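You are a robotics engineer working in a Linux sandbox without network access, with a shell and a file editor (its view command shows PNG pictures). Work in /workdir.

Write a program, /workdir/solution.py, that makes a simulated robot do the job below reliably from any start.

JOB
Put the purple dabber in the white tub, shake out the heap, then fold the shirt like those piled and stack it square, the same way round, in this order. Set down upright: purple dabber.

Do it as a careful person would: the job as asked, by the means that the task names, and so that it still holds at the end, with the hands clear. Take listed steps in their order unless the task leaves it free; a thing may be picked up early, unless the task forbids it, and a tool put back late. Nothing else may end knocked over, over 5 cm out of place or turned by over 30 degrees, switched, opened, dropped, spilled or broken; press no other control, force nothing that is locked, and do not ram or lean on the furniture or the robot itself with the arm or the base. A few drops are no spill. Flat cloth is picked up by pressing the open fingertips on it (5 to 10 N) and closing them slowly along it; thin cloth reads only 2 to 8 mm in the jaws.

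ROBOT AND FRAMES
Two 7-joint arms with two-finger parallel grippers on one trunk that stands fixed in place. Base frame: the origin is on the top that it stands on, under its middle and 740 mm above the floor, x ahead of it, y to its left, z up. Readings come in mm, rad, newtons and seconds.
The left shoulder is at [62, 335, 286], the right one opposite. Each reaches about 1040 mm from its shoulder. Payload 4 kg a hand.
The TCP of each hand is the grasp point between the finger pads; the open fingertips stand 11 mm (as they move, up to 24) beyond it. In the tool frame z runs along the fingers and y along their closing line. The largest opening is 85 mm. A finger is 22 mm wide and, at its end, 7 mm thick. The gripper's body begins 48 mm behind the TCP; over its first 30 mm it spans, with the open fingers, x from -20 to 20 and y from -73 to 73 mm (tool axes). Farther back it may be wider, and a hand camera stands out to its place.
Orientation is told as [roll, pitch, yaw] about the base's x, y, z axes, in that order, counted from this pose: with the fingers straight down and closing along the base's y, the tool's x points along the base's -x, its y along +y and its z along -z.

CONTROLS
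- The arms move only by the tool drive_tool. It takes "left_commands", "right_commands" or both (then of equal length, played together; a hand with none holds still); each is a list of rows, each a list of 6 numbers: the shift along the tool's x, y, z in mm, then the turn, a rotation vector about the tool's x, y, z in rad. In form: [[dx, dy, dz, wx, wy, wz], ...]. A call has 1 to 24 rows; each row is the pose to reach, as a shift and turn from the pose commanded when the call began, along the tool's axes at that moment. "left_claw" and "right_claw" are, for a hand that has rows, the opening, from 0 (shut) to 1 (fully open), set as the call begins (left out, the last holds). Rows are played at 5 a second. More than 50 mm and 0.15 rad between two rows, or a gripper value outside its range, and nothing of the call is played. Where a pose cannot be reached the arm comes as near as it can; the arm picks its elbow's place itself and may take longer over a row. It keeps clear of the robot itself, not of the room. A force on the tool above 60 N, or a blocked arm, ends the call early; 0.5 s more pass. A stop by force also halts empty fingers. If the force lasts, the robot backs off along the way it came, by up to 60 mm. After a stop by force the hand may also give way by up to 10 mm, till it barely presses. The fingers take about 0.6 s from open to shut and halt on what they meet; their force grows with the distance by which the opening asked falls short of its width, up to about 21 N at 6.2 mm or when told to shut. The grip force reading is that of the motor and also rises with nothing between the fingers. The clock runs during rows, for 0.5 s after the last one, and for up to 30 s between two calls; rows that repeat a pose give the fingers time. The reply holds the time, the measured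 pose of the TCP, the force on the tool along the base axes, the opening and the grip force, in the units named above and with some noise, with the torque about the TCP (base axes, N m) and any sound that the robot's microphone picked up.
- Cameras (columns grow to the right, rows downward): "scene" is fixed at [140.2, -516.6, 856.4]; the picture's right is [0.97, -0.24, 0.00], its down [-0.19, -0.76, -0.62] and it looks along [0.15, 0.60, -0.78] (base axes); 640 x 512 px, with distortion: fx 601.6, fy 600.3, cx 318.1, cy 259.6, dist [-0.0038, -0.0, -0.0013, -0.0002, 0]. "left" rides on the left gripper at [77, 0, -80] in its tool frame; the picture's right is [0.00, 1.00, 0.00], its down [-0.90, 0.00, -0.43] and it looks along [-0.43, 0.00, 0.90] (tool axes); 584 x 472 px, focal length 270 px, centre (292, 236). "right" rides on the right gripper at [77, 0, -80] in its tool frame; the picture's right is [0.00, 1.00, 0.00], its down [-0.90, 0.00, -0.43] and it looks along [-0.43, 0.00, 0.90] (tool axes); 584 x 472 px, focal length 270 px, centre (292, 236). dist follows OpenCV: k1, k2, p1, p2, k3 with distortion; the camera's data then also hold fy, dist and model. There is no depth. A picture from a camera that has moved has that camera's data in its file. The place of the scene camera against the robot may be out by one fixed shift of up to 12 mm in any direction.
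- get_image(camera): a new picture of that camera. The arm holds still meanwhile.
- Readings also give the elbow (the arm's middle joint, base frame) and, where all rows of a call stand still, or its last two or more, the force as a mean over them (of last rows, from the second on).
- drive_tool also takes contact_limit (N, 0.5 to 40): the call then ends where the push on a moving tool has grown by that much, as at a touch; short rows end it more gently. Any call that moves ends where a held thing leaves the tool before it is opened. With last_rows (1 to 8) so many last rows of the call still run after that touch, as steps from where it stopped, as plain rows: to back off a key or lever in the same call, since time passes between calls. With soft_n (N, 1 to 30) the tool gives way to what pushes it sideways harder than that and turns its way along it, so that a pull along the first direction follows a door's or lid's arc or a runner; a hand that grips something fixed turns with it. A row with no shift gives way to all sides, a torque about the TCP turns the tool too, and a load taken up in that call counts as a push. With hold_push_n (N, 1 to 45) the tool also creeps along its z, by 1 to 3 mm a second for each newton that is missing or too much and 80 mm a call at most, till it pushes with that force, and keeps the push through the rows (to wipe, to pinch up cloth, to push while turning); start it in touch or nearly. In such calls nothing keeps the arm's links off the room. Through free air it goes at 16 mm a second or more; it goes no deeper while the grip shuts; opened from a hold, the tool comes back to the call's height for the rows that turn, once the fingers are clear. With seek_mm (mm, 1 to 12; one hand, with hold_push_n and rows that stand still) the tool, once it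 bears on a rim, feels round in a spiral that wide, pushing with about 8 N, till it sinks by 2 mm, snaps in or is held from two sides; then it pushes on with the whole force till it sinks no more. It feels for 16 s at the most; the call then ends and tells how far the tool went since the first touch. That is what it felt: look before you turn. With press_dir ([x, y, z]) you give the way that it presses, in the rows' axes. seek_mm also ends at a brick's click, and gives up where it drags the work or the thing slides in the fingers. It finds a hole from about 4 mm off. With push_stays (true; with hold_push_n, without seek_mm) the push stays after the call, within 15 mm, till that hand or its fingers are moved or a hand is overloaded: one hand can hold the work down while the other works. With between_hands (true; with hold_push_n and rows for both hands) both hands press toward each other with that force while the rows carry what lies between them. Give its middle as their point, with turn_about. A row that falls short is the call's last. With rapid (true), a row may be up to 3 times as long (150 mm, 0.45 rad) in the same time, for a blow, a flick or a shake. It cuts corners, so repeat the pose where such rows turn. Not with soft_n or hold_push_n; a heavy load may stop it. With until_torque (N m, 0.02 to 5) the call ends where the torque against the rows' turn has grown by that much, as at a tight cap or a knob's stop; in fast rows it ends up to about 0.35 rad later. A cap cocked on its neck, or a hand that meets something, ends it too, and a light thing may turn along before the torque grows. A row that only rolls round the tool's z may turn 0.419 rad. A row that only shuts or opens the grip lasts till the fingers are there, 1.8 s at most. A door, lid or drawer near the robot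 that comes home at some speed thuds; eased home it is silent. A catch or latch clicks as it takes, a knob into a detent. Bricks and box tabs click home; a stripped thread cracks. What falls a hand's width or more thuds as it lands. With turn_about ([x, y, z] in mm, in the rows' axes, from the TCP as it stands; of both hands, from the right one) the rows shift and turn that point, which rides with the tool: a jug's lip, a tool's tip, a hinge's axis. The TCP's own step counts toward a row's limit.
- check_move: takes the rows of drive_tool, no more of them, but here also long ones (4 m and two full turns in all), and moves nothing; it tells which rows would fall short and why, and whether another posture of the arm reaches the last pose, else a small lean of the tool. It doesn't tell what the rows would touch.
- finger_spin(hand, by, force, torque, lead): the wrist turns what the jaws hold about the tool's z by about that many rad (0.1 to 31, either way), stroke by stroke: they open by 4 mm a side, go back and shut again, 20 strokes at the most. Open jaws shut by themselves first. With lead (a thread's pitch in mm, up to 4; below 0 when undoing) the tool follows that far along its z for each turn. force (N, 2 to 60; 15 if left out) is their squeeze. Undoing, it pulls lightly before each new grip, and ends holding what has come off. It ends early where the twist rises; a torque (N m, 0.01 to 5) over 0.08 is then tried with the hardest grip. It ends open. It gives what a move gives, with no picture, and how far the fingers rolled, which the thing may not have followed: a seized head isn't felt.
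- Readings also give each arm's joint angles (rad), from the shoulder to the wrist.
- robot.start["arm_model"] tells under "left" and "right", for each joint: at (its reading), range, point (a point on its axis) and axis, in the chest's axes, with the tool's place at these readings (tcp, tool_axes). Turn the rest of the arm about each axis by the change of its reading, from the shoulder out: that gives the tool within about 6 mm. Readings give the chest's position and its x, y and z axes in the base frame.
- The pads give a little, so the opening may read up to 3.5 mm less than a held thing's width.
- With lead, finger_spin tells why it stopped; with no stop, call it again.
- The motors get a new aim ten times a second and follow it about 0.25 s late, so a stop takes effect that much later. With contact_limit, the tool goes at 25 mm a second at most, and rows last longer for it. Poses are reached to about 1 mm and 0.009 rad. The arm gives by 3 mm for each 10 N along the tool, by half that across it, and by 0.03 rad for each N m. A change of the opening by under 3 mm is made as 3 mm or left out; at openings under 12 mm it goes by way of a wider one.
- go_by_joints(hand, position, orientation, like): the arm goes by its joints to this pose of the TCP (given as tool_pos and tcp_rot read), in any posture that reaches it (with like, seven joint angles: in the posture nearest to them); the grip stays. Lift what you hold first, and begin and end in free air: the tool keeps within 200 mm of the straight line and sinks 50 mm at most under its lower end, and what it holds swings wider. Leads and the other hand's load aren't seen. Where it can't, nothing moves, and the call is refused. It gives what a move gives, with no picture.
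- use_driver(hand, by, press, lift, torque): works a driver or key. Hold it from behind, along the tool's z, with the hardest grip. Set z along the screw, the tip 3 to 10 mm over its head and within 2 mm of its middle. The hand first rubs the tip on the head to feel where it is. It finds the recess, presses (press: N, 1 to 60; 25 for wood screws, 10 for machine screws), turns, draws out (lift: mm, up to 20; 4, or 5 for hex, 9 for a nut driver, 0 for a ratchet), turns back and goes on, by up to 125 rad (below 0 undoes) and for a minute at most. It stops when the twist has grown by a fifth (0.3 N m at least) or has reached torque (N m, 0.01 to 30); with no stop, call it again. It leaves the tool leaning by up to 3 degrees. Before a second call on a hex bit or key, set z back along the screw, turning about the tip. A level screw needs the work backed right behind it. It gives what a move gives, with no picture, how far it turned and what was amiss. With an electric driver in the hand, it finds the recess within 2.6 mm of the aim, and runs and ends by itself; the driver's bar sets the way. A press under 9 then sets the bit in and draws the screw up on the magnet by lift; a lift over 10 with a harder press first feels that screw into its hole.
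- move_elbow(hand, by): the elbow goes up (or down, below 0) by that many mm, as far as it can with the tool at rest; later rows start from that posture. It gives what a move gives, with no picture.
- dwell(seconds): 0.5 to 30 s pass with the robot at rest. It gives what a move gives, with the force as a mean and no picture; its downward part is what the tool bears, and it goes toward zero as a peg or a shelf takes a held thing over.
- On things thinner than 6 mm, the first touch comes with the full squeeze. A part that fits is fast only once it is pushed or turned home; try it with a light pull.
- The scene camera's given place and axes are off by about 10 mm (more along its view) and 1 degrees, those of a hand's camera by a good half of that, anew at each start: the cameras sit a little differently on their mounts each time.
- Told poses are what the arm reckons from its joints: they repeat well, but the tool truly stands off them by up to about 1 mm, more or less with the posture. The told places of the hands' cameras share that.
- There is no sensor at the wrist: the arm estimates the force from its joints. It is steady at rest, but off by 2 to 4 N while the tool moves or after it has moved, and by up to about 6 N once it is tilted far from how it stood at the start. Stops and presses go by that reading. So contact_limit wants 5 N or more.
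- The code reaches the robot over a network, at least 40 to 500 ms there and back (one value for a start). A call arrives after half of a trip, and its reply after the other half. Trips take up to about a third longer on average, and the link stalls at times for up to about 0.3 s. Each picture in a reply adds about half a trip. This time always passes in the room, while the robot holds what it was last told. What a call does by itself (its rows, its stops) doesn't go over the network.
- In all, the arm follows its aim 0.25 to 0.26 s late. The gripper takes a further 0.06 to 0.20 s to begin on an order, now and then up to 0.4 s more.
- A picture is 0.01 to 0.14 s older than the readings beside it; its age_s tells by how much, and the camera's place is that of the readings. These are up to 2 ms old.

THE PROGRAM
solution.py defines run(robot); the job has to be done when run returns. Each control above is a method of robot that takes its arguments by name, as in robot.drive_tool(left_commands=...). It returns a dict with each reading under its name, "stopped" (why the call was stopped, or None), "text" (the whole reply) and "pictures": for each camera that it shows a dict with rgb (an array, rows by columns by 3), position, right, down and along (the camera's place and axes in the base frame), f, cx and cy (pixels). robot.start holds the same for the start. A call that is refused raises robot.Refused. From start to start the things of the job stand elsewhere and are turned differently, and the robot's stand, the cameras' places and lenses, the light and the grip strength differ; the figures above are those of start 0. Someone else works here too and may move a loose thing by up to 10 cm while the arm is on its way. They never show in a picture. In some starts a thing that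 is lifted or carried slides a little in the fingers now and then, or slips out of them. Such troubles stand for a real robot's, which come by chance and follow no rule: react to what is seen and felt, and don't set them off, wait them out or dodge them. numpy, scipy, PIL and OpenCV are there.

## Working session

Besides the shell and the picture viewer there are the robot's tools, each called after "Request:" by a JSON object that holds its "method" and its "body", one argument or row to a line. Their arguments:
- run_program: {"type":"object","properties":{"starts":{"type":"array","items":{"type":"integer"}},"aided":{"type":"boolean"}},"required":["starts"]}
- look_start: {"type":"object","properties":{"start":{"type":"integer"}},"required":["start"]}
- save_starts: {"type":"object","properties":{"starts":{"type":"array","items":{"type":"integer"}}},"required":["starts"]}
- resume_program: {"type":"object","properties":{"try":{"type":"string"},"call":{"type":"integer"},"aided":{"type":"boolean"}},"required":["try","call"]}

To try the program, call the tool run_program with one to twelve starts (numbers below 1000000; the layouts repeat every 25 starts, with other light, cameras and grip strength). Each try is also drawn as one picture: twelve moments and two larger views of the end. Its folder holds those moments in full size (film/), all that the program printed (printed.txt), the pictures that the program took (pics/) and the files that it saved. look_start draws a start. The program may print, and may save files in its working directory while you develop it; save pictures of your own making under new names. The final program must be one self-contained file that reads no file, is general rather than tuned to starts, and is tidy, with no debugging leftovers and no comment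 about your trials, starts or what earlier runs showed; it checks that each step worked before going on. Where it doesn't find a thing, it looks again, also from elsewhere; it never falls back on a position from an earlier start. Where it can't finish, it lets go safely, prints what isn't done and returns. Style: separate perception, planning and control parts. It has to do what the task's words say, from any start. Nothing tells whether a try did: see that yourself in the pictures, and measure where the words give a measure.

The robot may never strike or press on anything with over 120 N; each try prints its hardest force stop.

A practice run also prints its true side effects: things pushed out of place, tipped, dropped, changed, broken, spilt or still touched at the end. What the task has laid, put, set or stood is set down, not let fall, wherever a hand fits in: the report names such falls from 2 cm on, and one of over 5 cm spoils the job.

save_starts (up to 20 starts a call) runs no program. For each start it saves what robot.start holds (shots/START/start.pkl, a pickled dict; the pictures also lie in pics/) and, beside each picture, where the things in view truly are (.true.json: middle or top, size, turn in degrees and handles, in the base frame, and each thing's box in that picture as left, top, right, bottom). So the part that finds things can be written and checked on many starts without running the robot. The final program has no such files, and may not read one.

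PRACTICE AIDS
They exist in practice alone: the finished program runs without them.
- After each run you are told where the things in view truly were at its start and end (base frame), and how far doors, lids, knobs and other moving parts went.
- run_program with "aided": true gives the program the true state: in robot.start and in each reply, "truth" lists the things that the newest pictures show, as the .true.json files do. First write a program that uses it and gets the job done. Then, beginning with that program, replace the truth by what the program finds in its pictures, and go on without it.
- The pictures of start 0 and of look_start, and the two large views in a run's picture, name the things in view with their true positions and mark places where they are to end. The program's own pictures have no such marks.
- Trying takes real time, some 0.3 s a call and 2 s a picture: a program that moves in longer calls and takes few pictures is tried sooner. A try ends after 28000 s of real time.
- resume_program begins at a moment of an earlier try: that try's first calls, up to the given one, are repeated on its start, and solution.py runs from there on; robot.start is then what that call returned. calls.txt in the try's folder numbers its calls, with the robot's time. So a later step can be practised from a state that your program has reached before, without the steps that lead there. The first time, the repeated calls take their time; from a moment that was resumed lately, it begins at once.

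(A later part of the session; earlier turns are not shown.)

```bash
cd /workdir && cat solution.py | sed -n 830,1250p
```

```text
    to_knob, transfers = KNOB_HEIGHT - DABBER_HEIGHT / 2, []
    # From above it is taken by its knob, off centre next to a wall, or by its foot, or by both ends.
    grips = ([(to_knob, aside, 0, KNOB_OPENING) for aside in range(-15, 16, 5)]
             + [(-12, 0, 0, KNOB_OPENING), (0, 0, 90, ENDS_OPENING)])
    for heading, swing in itertools.product(dabber.lying + np.arange(-540, 541, 180), range(-180, 181, 30)):
        for along, aside, turn, opening in grips:
            cost = 12 + 3 * (along < to_knob) + (aside / 5) ** 2 + 20 * cramped(goal, dabber.lying + swing)
            transfers.append(Transfer(
                pose(Frame(dabber.place, dabber.lying).world((along, aside)), floor + 2, heading + turn),
                pose(goal + along * unit(dabber.lying + swing), 2, heading + turn + swing), opening, cost))
        for lean in () if cramped(dabber.place, dabber.lying) else (44, 55):
            low = FINGER_WIDTH / 2 * np.sin(np.radians(lean))
            transfers.append(Transfer(pose(dabber.place + (to_knob - low) * axis, 2 + low, heading, lean * axis),
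                                      pose(goal, KNOB_HEIGHT - low, heading + swing,
                                           (lean - 90 - LYING_DROOP) * unit(dabber.lying + swing))))
    return best_transfer(now, transfers, scene)


def plan_low_way(take, put, upright, blocks):
    """Poses from taking to just over the place of setting down, no higher than the things in the way call for."""
    way = np.vstack([take, blend([take, put], vec(30, 30, 30, 15, 8, 8))])
    beside, above = (32, 10) if upright else (60, 35)
    tops = np.max([np.where(block.distance(way) < beside, block.top, 0) for block in blocks], 0)
    way[:, 2] += ndimage.maximum_filter1d(tops, 3) + above
    return way


# The shirt

HANG_HEIGHT, SLEEVE_SPAN, HEAP_SLACK, HEM_INSET = 500.0, 448.0, 180.0, 20.0
HEM_SPAN = HEM_WIDTH - 2 * HEM_INSET + 3
PAT_OPENING = 30.0
# Outlines that must lie on the free table, from the hem toward the collar.
SHORT_LAY = [(a, t) for a in np.linspace(25, 325, 9) for t in (-175, -90, 0, 90, 175)]
FLAT_LAY = ([(a, t) for a in np.linspace(0, 400, 11) for t in (-160, -80, 0, 80, 160)]
            + [(a, t) for a in (260, 320, 380) for t in (-200, 200)] + [(435, t) for t in (-70, 0, 70)])
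HALF_LAY = [(a, t * half) for a, half in ((0, 165), (60, 165), (120, 200), (180, 200), (225, 150), (250, 70))
            for t in (-1, -0.5, 0, 0.5, 1)]
ACROSS_THE_FRONT = [side + turn for side in (-90, 90) for turn in range(-30, 31, 10)]


@dataclass
class Pinch:
    """A place on the cloth and the direction in which the jaws close on it."""
    place: np.ndarray
    jaws: float


def bar(middle, z, facing, span, lean=0.0):
    """Two hands that hold an edge of cloth between them, as [x, y, z, facing, span, lean].

    The facing is across the edge. The lean tips the bodies of both hands that way.
    """
    return vec(middle[0], middle[1], z, facing, span, lean)


def bar_between(port, starboard):
    """The bar between two pinches, with the first on the left of its facing."""
    line = port.place - starboard.place
    return bar((port.place + starboard.place) / 2, 0, bearing(line) - 90, length(line))


@dataclass
class Hold:
    """Whether the left hand is on the left of a bar's facing (1) or on its right (-1), and how the hands are turned."""
    side: int
    turns: np.ndarray

    def line(self, facing):
        """The direction from the right hand to the left one; it is never that of crossed arms, -90."""
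        return 90 + wrap(facing + 90 * self.side - 90)

    def stations(self, bars):
        """Stations along a row of bars, from the first one on."""
        bars = np.array(bars)
        bars[:, 3] = self.line(bars[:, 3])
        bars = np.vstack([bars[:1], *([blend(bars, vec(70, 70, 90, 20, 120, 20))] if len(bars) > 1 else [])])
        return np.array([[pose((x, y) + end * span / 2 * unit(line), z, line + turn, lean * unit(line - 90 * self.side))
                          for end, turn in zip((1, -1), self.turns)] for x, y, z, line, span, lean in bars])


def plan_hold(now, port, starboard, bars, scene):
    """The best way for the two hands to take two pinches and follow the bars: hold, first station and cost."""
    bars = [bar_between(port, starboard), *bars]
    options = []
    for side in (1, -1):
        line = Hold(side, np.zeros(2)).line(bars[0][3])
        first = vec(*[wrap(pinch.jaws + 90 - line) for pinch in (port, starboard)[::side]])
        for extra in itertools.product((-360, -180, 0, 180), repeat=2):
            hold = Hold(side, first + extra)
            wish = np.array([hold.stations([b])[0] for b in bars])
            rolls = np.abs([Posture(hand, wish[:, k]).roll for k, hand in enumerate(HANDS)])
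            crossed = (wish[:, 1, 1] - wish[:, 0, 1]).max() > 150
            if rolls[:, 0].max() < WRIST_ROLL + 15 and rolls.max() < WRIST_ROLL + 70 and not crossed:
                give = np.array([PINCHING] + [CARRYING] * (len(bars) - 1))[:, None]
                stations, cost = settle(wish, give, scene, chained=False)
                options.append((hold, stations[0], cost + 0.3 * turning_cost(wish[0], now)))
    return min(options, key=lambda option: option[2], default=(None, None, np.inf))


def plan_carry(now, hold, bars, scene):
    """Stations from the present one, which is at the first bar, along the other bars."""
    wish = hold.stations(bars)
    wish[..., 3:] += (now - wish[0])[:, 3:] * (0.7 ** np.arange(len(wish)))[:, None, None]
    give = np.tile(CARRYING, (len(wish), 2, 1))
    give[0] = FIXED
    return settle(wish, give, scene)[0][1:]


def standing_on(station, z, opening):
    """The station at which the lowest edges of the fingertips, at this opening, are at a given height."""
    station = np.array(station)
    lean = np.radians(station[:, 4:])
    across = np.abs((lean * unit(station[:, 3]).T).sum(-1))
    drawn_in = finger_reach(0.0) - finger_reach(opening)
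    station[:, :2] -= drawn_in * lean
    station[:, 2] = z + FINGER_WIDTH / 2 * np.sin(across) - drawn_in * np.cos(length(lean))
    return station


def free_room(places, scene):
    """How far places on the table are from where cloth may not lie."""
    return np.minimum.reduce([scene.tub.distance(places) - 15, scene.tray.distance(places) + 12,
                              10 - scene.table.distance(places), length(places) - 70, places[..., 0] - 30,
                              *[length(places - SHOULDER[hand][:2]) - 70 for hand in HANDS]])


def free_places(scene, footprint, headings, worked):
    """Costs and frames at which a footprint lies clear of everything and the worked places are in easy reach."""
    places = grid((-200, 900), (-1300, 1300), 10)
    room = free_room(places, scene)
    origins = grid((50, 620), (-700, 701), 10).reshape(-1, 2)
    options = []
    for heading in headings:
        axes = Frame(vec(0, 0), heading).axes
        covered = (origins[:, None] + np.array(footprint) @ axes - places[0, 0]) / 10
        clear = ndimage.map_coordinates(room, [covered[..., 0], covered[..., 1]], order=1, mode="nearest").min(1)
        hands = origins[:, None] + np.array(worked) @ axes
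        far = np.maximum(*[length(hands - SHOULDER[hand][:2]) for hand in HANDS])
        cost = (np.maximum(0, 35 - clear) / 7) ** 2 + ((np.maximum(0, far - 560) / 70) ** 2).sum(1)
        cost += ((np.maximum(0, 230 - hands[..., 0]) / 90) ** 2).sum(1)
        options.append((cost.min(), Frame(origins[cost.argmin()], heading)))
    return sorted(options, key=lambda option: option[0])


@dataclass
class Hang:
    """How to take the shirt, the bars up to where it hangs, and where it is to be laid."""
    cost: float
    hold: Hold
    station: np.ndarray
    way: list
    place: Frame


def pinch_height(pinch, scene):
    """The height of what lies under a pinch, or None if the fingers have no even ground there."""
    if scene.pile.distance(pinch.place) < -3:
        return scene.pile.top
    tips = pinch.place + np.outer((-26, 0, 26), unit(pinch.jaws))
    room = min(scene.tub.distance(tips).min(), scene.tray.distance(tips).min(), -scene.table.distance(pinch.place))
    return 0.0 if room > 12 else None


def corner_pinch(corner, scene):
    """A pinch as near to a corner as the fingers find even ground, or None."""
    pinches = (Pinch(corner.place - inset * unit(corner.outward), corner.outward + 90) for inset in (13, 25, 40, 55))
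    return next((pinch for pinch in pinches if pinch_height(pinch, scene) is not None), None)


def corner_pinches(outline, released, scene):
    """Pinches on two corners of a crumpled shirt, the left one first.

    Sharp corners that lie a side's length apart are likely to be neighbours on the shirt.
    Those at the places where the hands last let go have been tried.
    """
    def cost(pair):
        tried = sum((length(released - corner.place) < RELEASE_DRIFT).any() for corner in pair)
        return (abs(length(pair[0].place - pair[1].place) - 340) + 150 * sum(corner.angle > 122 for corner in pair)
                + 50 * tried ** 2)

    corners = [corner for corner in outline.corners(24, 170) if corner_pinch(corner, scene)]
    if len(corners) < 2:
        raise Unfinished("the shirt lies where the hands cannot pinch it")
    pair = min(itertools.combinations(corners, 2), key=cost)
    return sorted((corner_pinch(corner, scene) for corner in pair), key=lambda pinch: -pinch.place[1])


def shoulder_pinches(outline, spread, scene):
    """Pinches on the shoulders of a spread shirt, or None. They are in the order that lays it with its print up."""
    directions = spread.heading + vec(50, -50) * (-1 if outline.roof is None else 1)
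    pinches = [corner_pinch(Corner(outline.points[np.argmax(outline.points @ unit(way))], way, 90), scene)
               for way in directions]
    return pinches if all(pinches) else None


def hem_pinches(frame, width):
    """Pinches on both corners of the hem, such that their bar faces away from the shirt."""
    return [Pinch(frame.world((0.85 * HEM_INSET, side * (width / 2 - 0.85 * HEM_INSET))), frame.heading - 45 * side)
            for side in (-1, 1)]


def short_lay(place, span):
    """Bars that hang a shirt by two corners over a place and lay its lower part out behind them."""
    narrow = min(span, 300)
    return [bar(place.world((a, 0)), z, place.heading, width, lean) for a, z, width, lean in (
        (20, HANG_HEIGHT - 20, span, 0), (20, 365, span, 0), (110, 250, span, 0), (235, 140, (span + narrow) / 2, 0),
        (285, 55, narrow, 10))]


def cheapest(places, plan):
    """The best of the plans for some places, which come with their own costs, the lowest first."""
    best = None
    for cost, place in places:
        if best is None or cost < best.cost:
            option = plan(place)
            option.cost = cost + option.cost / 3
            best = option if best is None or option.cost < best.cost else best
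    return best


def awkwardness(place, scene):
    """A cost for a high hang with one hand behind the other, and for the turn that is left to do before stacking.

    The shirt is best picked up for stacking with its collar away from the pile.
    """
    ready = scene.pile.frame.heading - 90 * np.sign(scene.pile.place[1])
    return 15 * np.sin(np.radians(place.heading)) ** 2 + (wrap(place.heading - ready) / 40) ** 2


def plan_corner_hang(now, pinches, slack, scene):
    """Take the shirt by two corners, which have some slack between them, and lay it toward the facing of their bar.

    Without slack, the hands come a little nearer to each other as they lift.
    """
    start = bar_between(*pinches)
    spans = start[4] * (1 if slack else 0.92) + slack * vec(1 / 9, 1 / 2, 1)

    def plan(place):
        lay = short_lay(place, SLEEVE_SPAN)
        way = [start, bar(start[:2], 130, start[3], spans[0]),
               bar((2 * start[:2] + lay[0][:2]) / 3, HANG_HEIGHT - 40, start[3], spans[1]),
               short_lay(place, spans[2])[0]]
        hold, station, effort = plan_hold(now, *pinches, way[2:] + lay[:1] + lay[-2:], scene)
        effort += plan_hold(now, *hem_pinches(Frame(place.world((60, 0)), place.heading), HEM_WIDTH), [], scene)[2]
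        return Hang(effort + awkwardness(place, scene), hold, station, way, place)

    headings = 15 * np.round(start[3] / 15) + np.arange(-90, 91, 15)
    return cheapest(free_places(scene, SHORT_LAY, headings, [(60, 0), (285, 0)]), plan)


def flat_lay(place, span=HEM_SPAN):
    """Bars that hang a shirt by its hem and lay it out flat from the collar on."""
    return [bar(place.world((a, 0)), z, place.heading + 180, span, lean) for a, z, lean in (
        (412, HANG_HEIGHT + 20, 0), (412, 420, 0), (272, 235, 0), (142, 105, 5), (22, 20, 10))]


def plan_hem_hang(now, pinches, scene):
    """Take the shirt by its hem and lay it flat where the hands can take it again at its waist."""
    start = bar_between(*pinches)
    span, inward = min(start[4], HEM_SPAN), -unit(start[3])

    def plan(place):
        lay = flat_lay(place, span)
        way = [start, *[bar(start[:2] + back * inward, z, start[3], span)
                        for back, z in ((30, 60), (170, HANG_HEIGHT))], lay[0]]
        hold, station, effort = plan_hold(now, *pinches, way[2:] + lay[2::2], scene)
        effort += plan_hold(now, *waist_pinches(place, SHIRT_LENGTH / 2, (-HEM_WIDTH / 2, HEM_WIDTH / 2)), [], scene)[2]
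        return Hang(effort + awkwardness(place, scene), hold, station, way, place)

    return cheapest(free_places(scene, FLAT_LAY, range(-180, 180, 10), [(20, 0), (200, 0), (410, 0)]), plan)


def plan_put_down(now, hand, scene):
    """Stations at which one hand lifts the shirt clear and draws it out on the free table."""
    k = HANDS.index(hand)
    options = []
    for cost, place in free_places(scene, FLAT_LAY, ACROSS_THE_FRONT, [(20, 0), (410, 0)])[:4]:
        way = [now[k], lifted(now[k], HANG_HEIGHT + 60)]
        for along, z in ((400, HANG_HEIGHT + 60), (400, 480), (30, 30)):
            spot = place.world((along, 0))
            way.append(pose(spot, z, bearing(spot - SHOULDER[hand][:2])))
        wish = np.array([now, *[alone(hand, row, now, row) for row in way[1:]]])
        wish = np.concatenate([now[None], blend(wish, vec(70, 70, 90, 25, 15, 15))])
        give = np.tile(TRAVELLING, (len(wish), 2, 1))
        give[0] = FIXED
        stations, effort = settle(wish, give, scene)
        options.append((cost + effort / 10, stations[1:], place))
    return min(options, key=lambda option: option[0])[1:]


def waist_pinches(shirt, line, sides):
    return [Pinch(shirt.world((line, across)), shirt.heading) for across in (sides[0] + 22, sides[1] - 22)]


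def plan_half_fold(now, pinches, scene):
    """Lift the flat shirt by its waist, so that it hangs folded, and lay it by the pile, lower half underneath."""
    start = bar_between(*pinches)
    span = start[4] + 3
    lift = [bar(start[:2] - back * unit(start[3]), z, start[3], span) for back, z in ((10, 25), (180, 210), (170, 290))]

    def plan(place):
        lay = [bar(place.world((along, 0)), z, place.heading + 180, span, lean) for along, z, lean in (
            (238, 290, 0), (238, 232, 0), (143, 125, 10), (63, 50, 22), (20, 20, 25), (-3, 16, 25))]
        hold, station, effort = plan_hold(now, *pinches, [lift[-1], lay[0], lay[-1]], scene)
        return Hang(effort + plan_stack(now, place, scene).cost, hold, station, [start, *lift, *lay], place)

    return cheapest(free_places(scene, HALF_LAY, range(-180, 180, 15),
                                [(0, -135), (0, 135), (238, -135), (238, 135)]), plan)


def plan_stack(now, half, scene):
    """Lift the halved shirt by the line of one side fold and drape it on the pile.

    The far sleeve and side land first, and are covered on the way back; the near ones swing under by their weight.
    The stiff end with the half fold bends wider than the collar end, so it is laid farther out.
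    """
    pile, options = scene.pile, []
    top = Frame(pile.frame.world((pile.size[0] / 2, 0)), pile.frame.heading + 180)
    for side in (1, -1):
        pinches = [Pinch(half.world((along, side * pile.size[1] / 2)), half.heading + 90)
                   for along in (20, 162)][::side]
        start = bar_between(*pinches)
        goal, facing, span = top.world((99, side * pile.size[1] / 2)), top.heading + 90 * side, start[4] + 3
        lift = [bar(start[:2] + out * unit(start[3]), z, start[3], span)
                for out, z in ((-10, 25), (-200, 220), (-170, 360))]
        drape = [bar(goal + out * unit(facing), pile.top + z, facing + side * skew, span, lean)
                 for out, z, skew, lean in ((-57, 315, 5, 0), (-111, 262, 5, 0), (-146, 225, 5, 0), (-206, 175, 5, 0),
                                            (-160, 150, 3, 0), (-120, 115, 0, 5), (-49, 45, 0, 20), (-13, 18, 0, 25))]
        hold, station, cost = plan_hold(now, *pinches, [lift[-1], drape[0], drape[3], drape[-1]], scene)
        options.append(Hang(cost, hold, station, [start, *lift, *drape], top))
    return min(options, key=lambda option: option.cost)


def plan_pats(now, packet, scene):
    """Stations at which the fingertips press the bulge out of the folded shirt, next to its fold."""
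    station = plan_hold(now, *[Pinch(packet.world((20, across)), packet.heading) for across in (-70, 70)], [], scene)[1]
    if station is None:
        return []
    return [standing_on(station + pose(along * unit(packet.heading), 0, 0), scene.pile.top + z, PAT_OPENING)
            for along in (0, 50) for z in (75, 30, 6, 6, 30, 75)]


# ----------------------------------------------------------------------------
# Control
# ----------------------------------------------------------------------------

TAUT_PULL = 3.0
BOTH_HALVES = 5.0
NEAR_THE_PINCH = vec(200, 200, 200, 30, 30, 30)


class Interrupted(Exception):
    """A move did not go as planned; the step has to be looked at again."""


class Rig:
    """The two arms and their cameras."""

    def __init__(self, robot, scene):
        self.robot, self.scene, self.readings = robot, scene, robot.start
        self.now = self.pinched = self.measured()
        self.openings = np.full(2, FULL_OPENING)
        self.pad_pictures = {hand: [] for hand in HANDS}
        self.shifts = dict.fromkeys(HANDS, np.zeros(3))

    def measured(self):
        frames = [(vec(*self.readings[hand + "_tool_pos"]),
                   Rotation.from_euler("xyz", self.readings[hand + "_tcp_rot"]).as_matrix() @ TOOL_AT_ZERO)
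                  for hand in HANDS]
        return np.array([pose_of(hand, *frame) for hand, frame in zip(HANDS, frames)])

    def widths(self):
        return vec(*[self.readings[hand + "_grip_width"] for hand in HANDS])

    def holding(self):
        return (self.openings == 0) & (self.widths() > 0.6)

    def pull(self):
        """How hard the cloth between the hands draws them together, in newtons."""
        left, right = (vec(*self.readings[hand + "_force"])[:2] for hand in HANDS)
        return (right - left) @ unit(bearing(self.now[0] - self.now[1])) / 2

    # Keeping the arms in the posture that the plans count on

    def swing_to(self, k, goal):
        """Bring one arm by its joints to a pose, with the elbow up."""
        posture = Posture(HANDS[k], goal)
        try:
            self.readings = self.robot.go_by_joints(
                hand=HANDS[k], position=posture.tcp.tolist(), like=posture.joints(),
                orientation=Rotation.from_matrix(posture.axes @ TOOL_AT_ZERO).as_euler("xyz").tolist())
        except self.robot.Refused as refusal:
            raise Interrupted(refusal)
        self.now = np.where(np.arange(2)[:, None] == k, self.measured(), self.now)

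    def go_home(self):
        """Bring both arms to where they overlook the table; one may have to make way for the other."""
        away = [0, 1]
        for k in away * 2:
            with suppress(Interrupted):
                if k in away:
                    self.rise(TRAVEL_HEIGHT * (np.arange(2) == k))
                    self.swing_to(k, HOME[k])
                    away.remove(k)

    def raise_elbows(self):
        for hand, row in zip(HANDS, self.now):
            astray = Posture(hand, row).elbow - self.readings[hand + "_elbow"]
            if length(astray) > 65:
                self.readings = self.robot.move_elbow(hand=hand, by=float(max(astray[2], 0) + 10))

    def unwind(self):
        """Set the joints of an arm right that has wound itself up; its hand must be empty."""
        for k, hand in enumerate(HANDS):
            astray = np.degrees(np.abs(vec(*Posture(hand, self.now[k]).joints())
                                       - self.readings[hand + "_joint angles"]))
            if (astray[:3].max() > 45 or astray[6] > 240) and self.now[k, 2] > TRAVEL_HEIGHT - 5:
                with suppress(Interrupted):
                    self.swing_to(k, self.now[k])
```

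```bash
cd /workdir && cat solution.py | sed -n 1250,1900p
```

```text
    # Moving

    def rows_to(self, stations, step):
        """Stations at the spacing of the robot's rows."""
        rows, stations = [], np.concatenate([self.now[None], stations])
        for a, b in zip(stations[:-1], stations[1:]):
            turn = np.radians(np.abs(b[:, 3] - a[:, 3]) + length(b[:, 4:] - a[:, 4:]))
            count = max(1, np.ceil(length(b[:, :3] - a[:, :3]).max() / step), np.ceil(turn.max() / 0.135))
            rows += list(np.linspace(a, b, int(count) + 1)[1:])
        return np.array(rows)

    def drive(self, stations, opening=None, step=45.0, **options):
        """Move both hands through stations. With a contact limit, returns whether they met something."""
        rows = self.rows_to(stations, step)
        if opening is not None:
            self.openings = np.broadcast_to(opening, 2).astype(float)
            options.update({hand + "_claw": float(width / FULL_OPENING) for hand, width in zip(HANDS, self.openings)})
        for part in np.array_split(rows, (len(rows) + 23) // 24):
            (places, axes), (place, frame) = tool_frames(part), tool_frames(self.now)
            for k, hand in enumerate(HANDS):
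                turns = Rotation.from_matrix(frame[k].T @ axes[:, k]).as_rotvec()
                options[hand + "_commands"] = np.c_[(places[:, k] - place[k]) @ frame[k], turns].tolist()
            self.readings = self.robot.drive_tool(**options)
            stopped, text, measured = self.readings["stopped"], self.readings["text"], self.measured()
            if stopped and "contact_limit" in options and "left the tool" not in stopped:
                way = np.linspace(np.concatenate([self.now[None], part[:-1]]), part, 40).reshape(-1, 2, 6)
                self.now = np.c_[measured[:, :3], way[length(way[..., :3] - measured[:, :3]).argmin(0), [0, 1], 3:]]
                return True
            missed = np.abs(measured - part[-1]).max() > 20
            self.now = measured if stopped or missed or "out of reach" in text else part[-1]
            self.scene.caution = min(self.scene.caution + 10 * ("other arm" in text), 50)
            if stopped or missed:
                raise Interrupted(stopped or "an arm fell short of its pose")
        return False

    def follow(self, stations, opening=None, step=45.0):
        """Drive a long way in parts, and bring the elbows back up after each."""
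        for part in np.array_split(stations, (len(stations) + 4) // 5):
            self.drive(part, opening, step)
            self.raise_elbows()

    def set_jaws(self, opening):
        self.drive([self.now], opening)

    def rise(self, z):
        if (self.now[:, 2] < z - 5).any():
            self.drive(plan_rise(self.now, z, self.scene))

    def travel(self, goal, opening):
        """Move the empty hands to a station; where they are held up, start again from home."""
        for tries_left in (2, 1, 0):
            try:
                self.unwind()
                return self.follow(plan_travel(self.now, goal, self.scene), opening)
            except Interrupted:
                if not tries_left:
                    raise
                self.go_home()

    # Looking

    def picture(self, hand):
        picture = self.robot.get_image(camera=hand)["pictures"][hand]
        if len(self.pad_pictures[hand]) < 4 and self.widths()[HANDS.index(hand)] > FULL_OPENING - 1:
            self.pad_pictures[hand].append(picture)
            self.shifts[hand] = camera_shift(self.pad_pictures[hand])
        other = 1 - HANDS.index(hand)
        parts = [*map(column, HANDS), (MAST_SPHERES[:, :3], MAST_SPHERES[:, 3]),
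                 Posture(HANDS[other], self.now[other]).spheres()]
        return View(picture, self.shifts[hand], parts)

    def look(self, target, z, distance, headings):
        """A view of a place from above, with empty hands."""
        hand, station = plan_look(self.now, target, z, distance, headings, self.scene)
        self.travel(station, FULL_OPENING)
        return self.picture(hand)

    # Handling cloth

    def pinch(self, station, opening, thickness=0.0):
        """Press the open fingertips of both hands on the cloth and shut them."""
        if station is None:
            raise Interrupted("the hands cannot take the shirt there")
        z = thickness + vec(*[pinch_height(Pinch(row[:2], row[3] + 90), self.scene) or 0 for row in station])
        self.travel(standing_on(station, z + 90, opening), opening)
        self.press_and_shut(standing_on(station, z, opening))
        if not self.holding().all():
            self.pinch_deeper(opening)

    def press_and_shut(self, station):
        """Come down on a station ever more slowly, and shut the jaws there."""
        self.drive([station + pose((0, 0), height, 0) for height in (24, 10, 4, 0)])
        self.set_jaws(0)
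        self.pinched = self.now

    def pinch_deeper(self, opening):
        self.set_jaws(opening)
        self.press_and_shut(self.pinched - pose((0, 0), 1.5, 0))
        if not self.holding().all():
            self.set_jaws(opening)
            raise Interrupted("a pinch took no cloth")

    def carry(self, hold, bars, step=45.0):
        """Move the pinched cloth along bars."""
        self.follow(plan_carry(self.now, hold, bars, self.scene), step=step)
        self.check_hold()

    def check_hold(self):
        if not self.holding().all():
            raise Interrupted("the cloth slipped out of a hand")

    def stretch(self, hold, start, widest):
        """Draw the hands apart from a bar, step by step, till the cloth is taut. Returns the span to keep."""
        if widest > start[4] + 3:
            wider = plan_carry(self.now, hold, [start, bar(start[:2], start[2], start[3], widest)], self.scene)
            for station in self.rows_to(wider, 7):
                if self.pull() < TAUT_PULL:
                    self.drive([station])
                    self.check_hold()
        return length(self.now[0, :2] - self.now[1, :2]) - np.clip(5 * (self.pull() - TAUT_PULL), 0, 25)

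    def let_go(self, opening):
        """Open the jaws and lift the hands. Returns the places at which they held something."""
        places = self.now[self.holding(), :2]
        self.set_jaws(np.maximum(opening, self.openings))
        with suppress(Interrupted):
            self.rise(np.clip(self.now[:, 2] + 110, TRAVEL_HEIGHT, TRAVEL_HEIGHT + 40))
        return places


class Job:
    """The steps of the job; each looks before it acts and checks what came of it."""

    def __init__(self, robot):
        self.scene = Scene()
        self.rig = Rig(robot, self.scene)
        self.dabber = self.shirt = self.free_spot = None
        self.released, self.slack = np.empty((0, 2)), HEAP_SLACK

    # Finding things

    def locate(self, name, find, guess, z, distance, headings=range(-180, 180, 30)):
        """Look at a thing from above: where it should be, and failing that all over the table."""
        search = [vec(340, y) for y in (0, -560, 560, -250, 250)]
        aim, sightings = guess, 0
        while aim is not None or search:
            if aim is None:
                thing = find(self.rig.look(search.pop(0), 0, 560, (0,)))
            else:
                thing = find(self.rig.look(aim, z, distance, headings))
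                sightings += thing is not None
                if thing and (sightings > 2 or not thing.cut and length(thing.place - aim) < distance / 4):
                    return thing
                distance = min(distance * 1.15, 620) if thing and thing.cut else distance
            aim = thing and thing.place
        raise Unfinished(f"the {name} was not found")

    def survey(self):
        self.rig.go_home()
        views = [self.rig.picture(hand) for hand in HANDS]
        self.scene.table = find_table(views)

        def first(name, find, z, distance):
            seen = sorted(filter(None, map(find, views)), key=lambda thing: thing.cut)
            return seen[0] if seen else self.locate(name, find, None, z, distance)

        self.scene.pile = first("pile", find_pile, PILE_HEIGHT, 380)
        self.shirt = first("shirt", lambda view: find_shirt(view, 20), 0, 420)
        self.scene.tub = first("tub", find_tub, TUB_HEIGHT, 300)
        self.dabber = first("purple dabber", find_dabber, 25, 260)
        self.free_spot = self.dabber.place
        if self.scene.pile.cut:
            self.see_pile()

    def see_tub(self):
        """Look at the tub and return the view."""
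        scene, views = self.scene, []

        def find(view):
            views.append(view)
            return find_tub(view, scene.tub.place) or find_tub(view)

        scene.tub = self.locate("tub", find, scene.tub.place, TUB_HEIGHT, 280)
        scene.other_dabber = find_in_tub(views[-1], scene.tub)
        return views[-1]

    def see_pile(self):
        pile = self.scene.pile
        headings = wrap(pile.frame.heading + np.arange(0, 360, 90))
        self.scene.pile = self.locate("pile", find_pile, pile.place, PILE_HEIGHT, 310, headings)

    def see_shirt(self, guess, heading, z, distance, turn=90):
        headings = wrap(heading + np.arange(0, 360, turn))
        support = self.scene.pile if self.scene.pile.distance(guess) < 0 else None
        z += support.top if support else 0
        self.shirt = self.locate("shirt", lambda view: find_shirt(view, z, support), guess, z, distance, headings)

    # The dabber

    def put_dabber_in_tub(self):
        """One that has tipped over is first stood up on the table; one that fell into the tub is set down anew."""
        scene, fell = self.scene, False
        for _ in range(8):
            try:
                seen = find_dabber(self.see_tub())
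                if seen and seen.lying is None and scene.tub.distance(seen.place) < 3 - DABBER_WIDTH / 2 and not fell:
                    return
                self.dabber = self.locate("purple dabber", find_dabber, (seen or self.dabber).place, 25, 240)
                if self.dabber.lying is None:
                    self.move_dabber(*plan_into_tub(self.rig.now, self.dabber, scene))
                else:
                    self.move_dabber(*plan_righting(self.rig.now, self.dabber, self.free_spot, scene))
                fell = False
            except Interrupted as trouble:
                fell = "left the tool" in str(trouble)
                self.release_dabber()
        raise Unfinished("the purple dabber does not stand in the tub")

    def release_dabber(self):
        """After a mishap, set down what is still in the jaws and lift the hands."""
        rig = self.rig
        with suppress(Interrupted):
            if rig.holding().any():
                below = rig.now.copy()
                below[rig.holding(), 2] = np.minimum(below[rig.holding(), 2], KNOB_GRIP_HEIGHT - 2)
                rig.drive([below], step=4, contact_limit=6)
        with suppress(Interrupted):
            rig.let_go(max(KNOB_OPENING, (rig.widths() * rig.holding()).max() + 12))

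    def dabber_shift(self, view):
        """Make sure that the dabber is still right below the hand, and return by how much it is off.

        One that lies, or stands by the wall of the tub, shows poorly from there; for it the earlier look stands.
        """
        seen, expected = find_dabber(view), self.dabber
        plain = expected.lying is None and self.scene.tub.distance(expected.place) > 45
        if seen is None or length(seen.place - expected.place) > (8 if plain else 25):
            self.dabber = seen or expected
            raise Interrupted("the dabber is not under the hand")
        return (seen.place - expected.place) * plain

    def move_dabber(self, hand, transfer):
        rig, k, upright = self.rig, HANDS.index(hand), self.dabber.lying is None

        def stations(*poses):
            return [alone(hand, row, rig.now, row) for row in poses]

        def jaws(opening):
            return np.where(np.arange(2) == k, opening, FULL_OPENING)

        def set_down(goal):
            for limit in (6, 12):
                if rig.now[k, 2] > goal[2] + 2:
                    rig.drive(stations(goal - pose((0, 0), 2, 0)), step=4, contact_limit=limit)
            self.dabber = Dabber(goal[:2])
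            rig.let_go(jaws(transfer.opening - 4))

        rig.travel(*stations(lifted(transfer.take, DABBER_HEIGHT + 20)), FULL_OPENING)
        take = transfer.take + pose(self.dabber_shift(rig.picture(hand)), 0, 0)
        rig.set_jaws(jaws(transfer.opening))
        rig.drive(stations(take), step=6, contact_limit=12)
        higher = pose((0, 0), rig.now[k, 2] - take[2], 0)
        if higher[2] > 15:
            raise Interrupted("a finger has come down on something")
        rig.set_jaws(jaws(0))
        if not 12 < rig.widths()[k] < transfer.opening - 8:
            raise Interrupted("the dabber is not in the jaws")
        take, put = take + higher, transfer.put + higher
        way = plan_low_way(take, put, upright, [*self.scene.blocks, self.shirt.block(HEAP_HEIGHT)])
        try:
            rig.drive(stations(*way), step=30)
        finally:
            self.dabber = Dabber(rig.now[k, :2])
        if upright and not shows_tub(rig.picture(hand), self.scene.tub):
            rig.drive(stations(*lifted(way[::-1], way[-1, 2] + 8)), step=30)
            put = take
        set_down(put)

    # The shirt

    def stretch_and_shake(self, hang, widest):
        """Lift the pinched shirt, draw it taut and shake it. Returns the span of the hands."""
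        rig, start = self.rig, hang.way[-1]
        rig.carry(hang.hold, hang.way)
        span = rig.stretch(hang.hold, start, widest)
        bars = [bar(start[:2], start[2] - dip, start[3], span) for dip in (0, 0, 90)]
        high, low = plan_carry(rig.now, hang.hold, bars, self.scene)[[0, -1]]
        rig.drive([low, high, low, high, high], step=140, rapid=True)
        return span

    def hang_by_corners(self, pinches):
        """Lift the shirt by two corners, shake it and lay its lower part out. Returns the frame of the lay."""
        rig = self.rig
        hang = plan_corner_hang(rig.now, pinches, self.slack, self.scene)
        rig.pinch(hang.station, 42)
        self.slack = 0
        rig.carry(hang.hold, short_lay(hang.place, self.stretch_and_shake(hang, SLEEVE_SPAN) - 6))
        self.released = rig.let_go(42)
        self.see_shirt(hang.place.world((180, 0)), hang.place.heading, 3, 500)
        return hang.place

    def hang_by_hem(self, pinches):
        """Lift the shirt by its hem, shake it and lay it flat. Returns the frame at its hem."""
        rig = self.rig
        hang = plan_hem_hang(rig.now, pinches, self.scene)
        rig.pinch(hang.station, 36)
        self.slack = 0
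        rig.carry(hang.hold, flat_lay(hang.place, self.stretch_and_shake(hang, HEM_SPAN)))
        self.released = rig.let_go(42)
        self.see_shirt(hang.place.world((210, 0)), hang.place.heading, 3, 560)
        return along_the_sides(self.shirt, hang.place)

    def put_down(self):
        """After a mishap, get the shirt out of the hands and onto the free table. Returns about where it lies."""
        rig = self.rig
        place = rig.now[:, :2].mean(0) if (rig.openings == 0).any() else self.shirt.place
        with suppress(Interrupted):
            if rig.holding().any() and (np.abs(rig.now - rig.pinched) < NEAR_THE_PINCH).all():
                rig.drive([rig.pinched + pose((0, 0), 15, 0)], step=30)
                place = self.shirt.place
            elif rig.holding().any() and rig.now[:, 2].max() > 70:
                k = int(np.argmax(rig.widths() * rig.holding()))
                rig.set_jaws(np.where(np.arange(2) == k, 0, 42))
                way, lay = plan_put_down(rig.now, HANDS[k], self.scene)
                rig.follow(way)
                place = lay.world((230, 0))
        self.released = rig.let_go(42)
        return place

    def shake_out(self):
        """Get the shirt to lie flat with its print up; returns the frame at its hem.

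        It is hung by other corners till its hem lies open, and then by the hem.
        """
        scene, lay, hem_tries = self.scene, None, 0
        for _ in range(12):
            shirt, spread = self.shirt, find_spread(self.shirt)
            hem = (find_hem(shirt, lay and lay.heading)
                   or (not hem_tries and not spread and find_loose_hem(shirt, self.released)))
            shows_back = spread and shirt.roof is None
            if (hem and hem_tries < 2 and not shows_back
                    and all(pinch_height(pinch, scene) is not None for pinch in hem_pinches(*hem))):
                lay, hem_tries = self.hang_by_hem(hem_pinches(*hem)), hem_tries + 1
                if lies_flat(self.shirt, lay) and self.shirt.roof is not None:
                    return lay
            else:
                pinches = ((spread and shoulder_pinches(shirt, spread, scene))
                           or corner_pinches(shirt, self.released, scene))
                lay, hem_tries = self.hang_by_corners(pinches), 0
        raise Interrupted("the shirt does not lie flat")

    def fold_in_half(self, shirt):
        """Fold the lower half of the flat shirt under; returns the frame at the fold."""
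        rig, wanted = self.rig, self.scene.pile.size[0]
        line = collar_tips(self.shirt, shirt) - wanted + 6
        sides = np.median(self.shirt.sides(shirt, line - np.arange(0, 50, 10.0)), 1)
        fold = plan_half_fold(rig.now, waist_pinches(shirt, line, sides), self.scene)
        rig.pinch(fold.station, 38)
        rig.carry(fold.hold, fold.way, step=32)
        self.released = rig.let_go(44)
        self.see_pile()
        self.see_shirt(fold.place.world((wanted / 2, 0)), fold.place.heading, 12, 350, 180)
        half = across_the_fold(self.shirt, fold.place)
        if abs(collar_tips(self.shirt, half) - wanted) > 20 or self.shirt.roof is None:
            raise Interrupted("the fold across the shirt is not in its place")
        return half

    def stack(self, half):
        """Fold the sides of the halved shirt under while laying it on the pile."""
        rig, pile = self.rig, self.scene.pile
        fold = plan_stack(rig.now, half, self.scene)
        rig.pinch(fold.station, 40, 1)
        # At the collar end the lower half lies loose, and a thin bite may have missed it.
        if rig.widths()[np.argmax(half.local(rig.now)[:, 0])] < BOTH_HALVES:
            rig.pinch_deeper(40)
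        rig.carry(fold.hold, fold.way[:5], step=38)
        rig.carry(fold.hold, fold.way[4:], step=25)
        self.released = rig.let_go(47)
        self.pat(fold.place)
        self.see_shirt(pile.place, pile.frame.heading, 15, 370)
        if packet_error(self.shirt, pile) > 0 or self.shirt.roof is None:
            raise Interrupted("the shirt does not lie neatly on the pile")

    def pat(self, packet):
        pats = plan_pats(self.rig.now, packet, self.scene)
        with suppress(Interrupted):
            if pats:
                self.rig.travel(pats[0], PAT_OPENING)
                self.rig.drive(pats[1:])

    def fold_and_stack(self):
        mishap = None
        for _ in range(4):
            try:
                self.see_shirt(self.put_down() if mishap else self.shirt.place, 0, 8, 520 if mishap else 340)
                return self.stack(self.fold_in_half(self.shake_out()))
            except Interrupted as trouble:
                mishap = trouble
        raise Unfinished(mishap)


def run(robot):
    job = Job(robot)
    steps = [("finding the things", job.survey),
             ("putting the purple dabber in the tub", job.put_dabber_in_tub),
             ("shaking out, folding and stacking the shirt", job.fold_and_stack),
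             ("checking that the dabber still stands in the tub", job.put_dabber_in_tub)]
    for done, (_, step) in enumerate(steps):
        try:
            step()
        except Exception as trouble:  # Whatever stops the job, the hands must not be left holding anything.
            print(f"Not done: {'; '.join(name for name, _ in steps[done:])} ({trouble}).")
            with suppress(Interrupted, robot.Refused):
                if job.rig.holding().any():
                    job.put_down()
            break
    job.rig.go_home()
```

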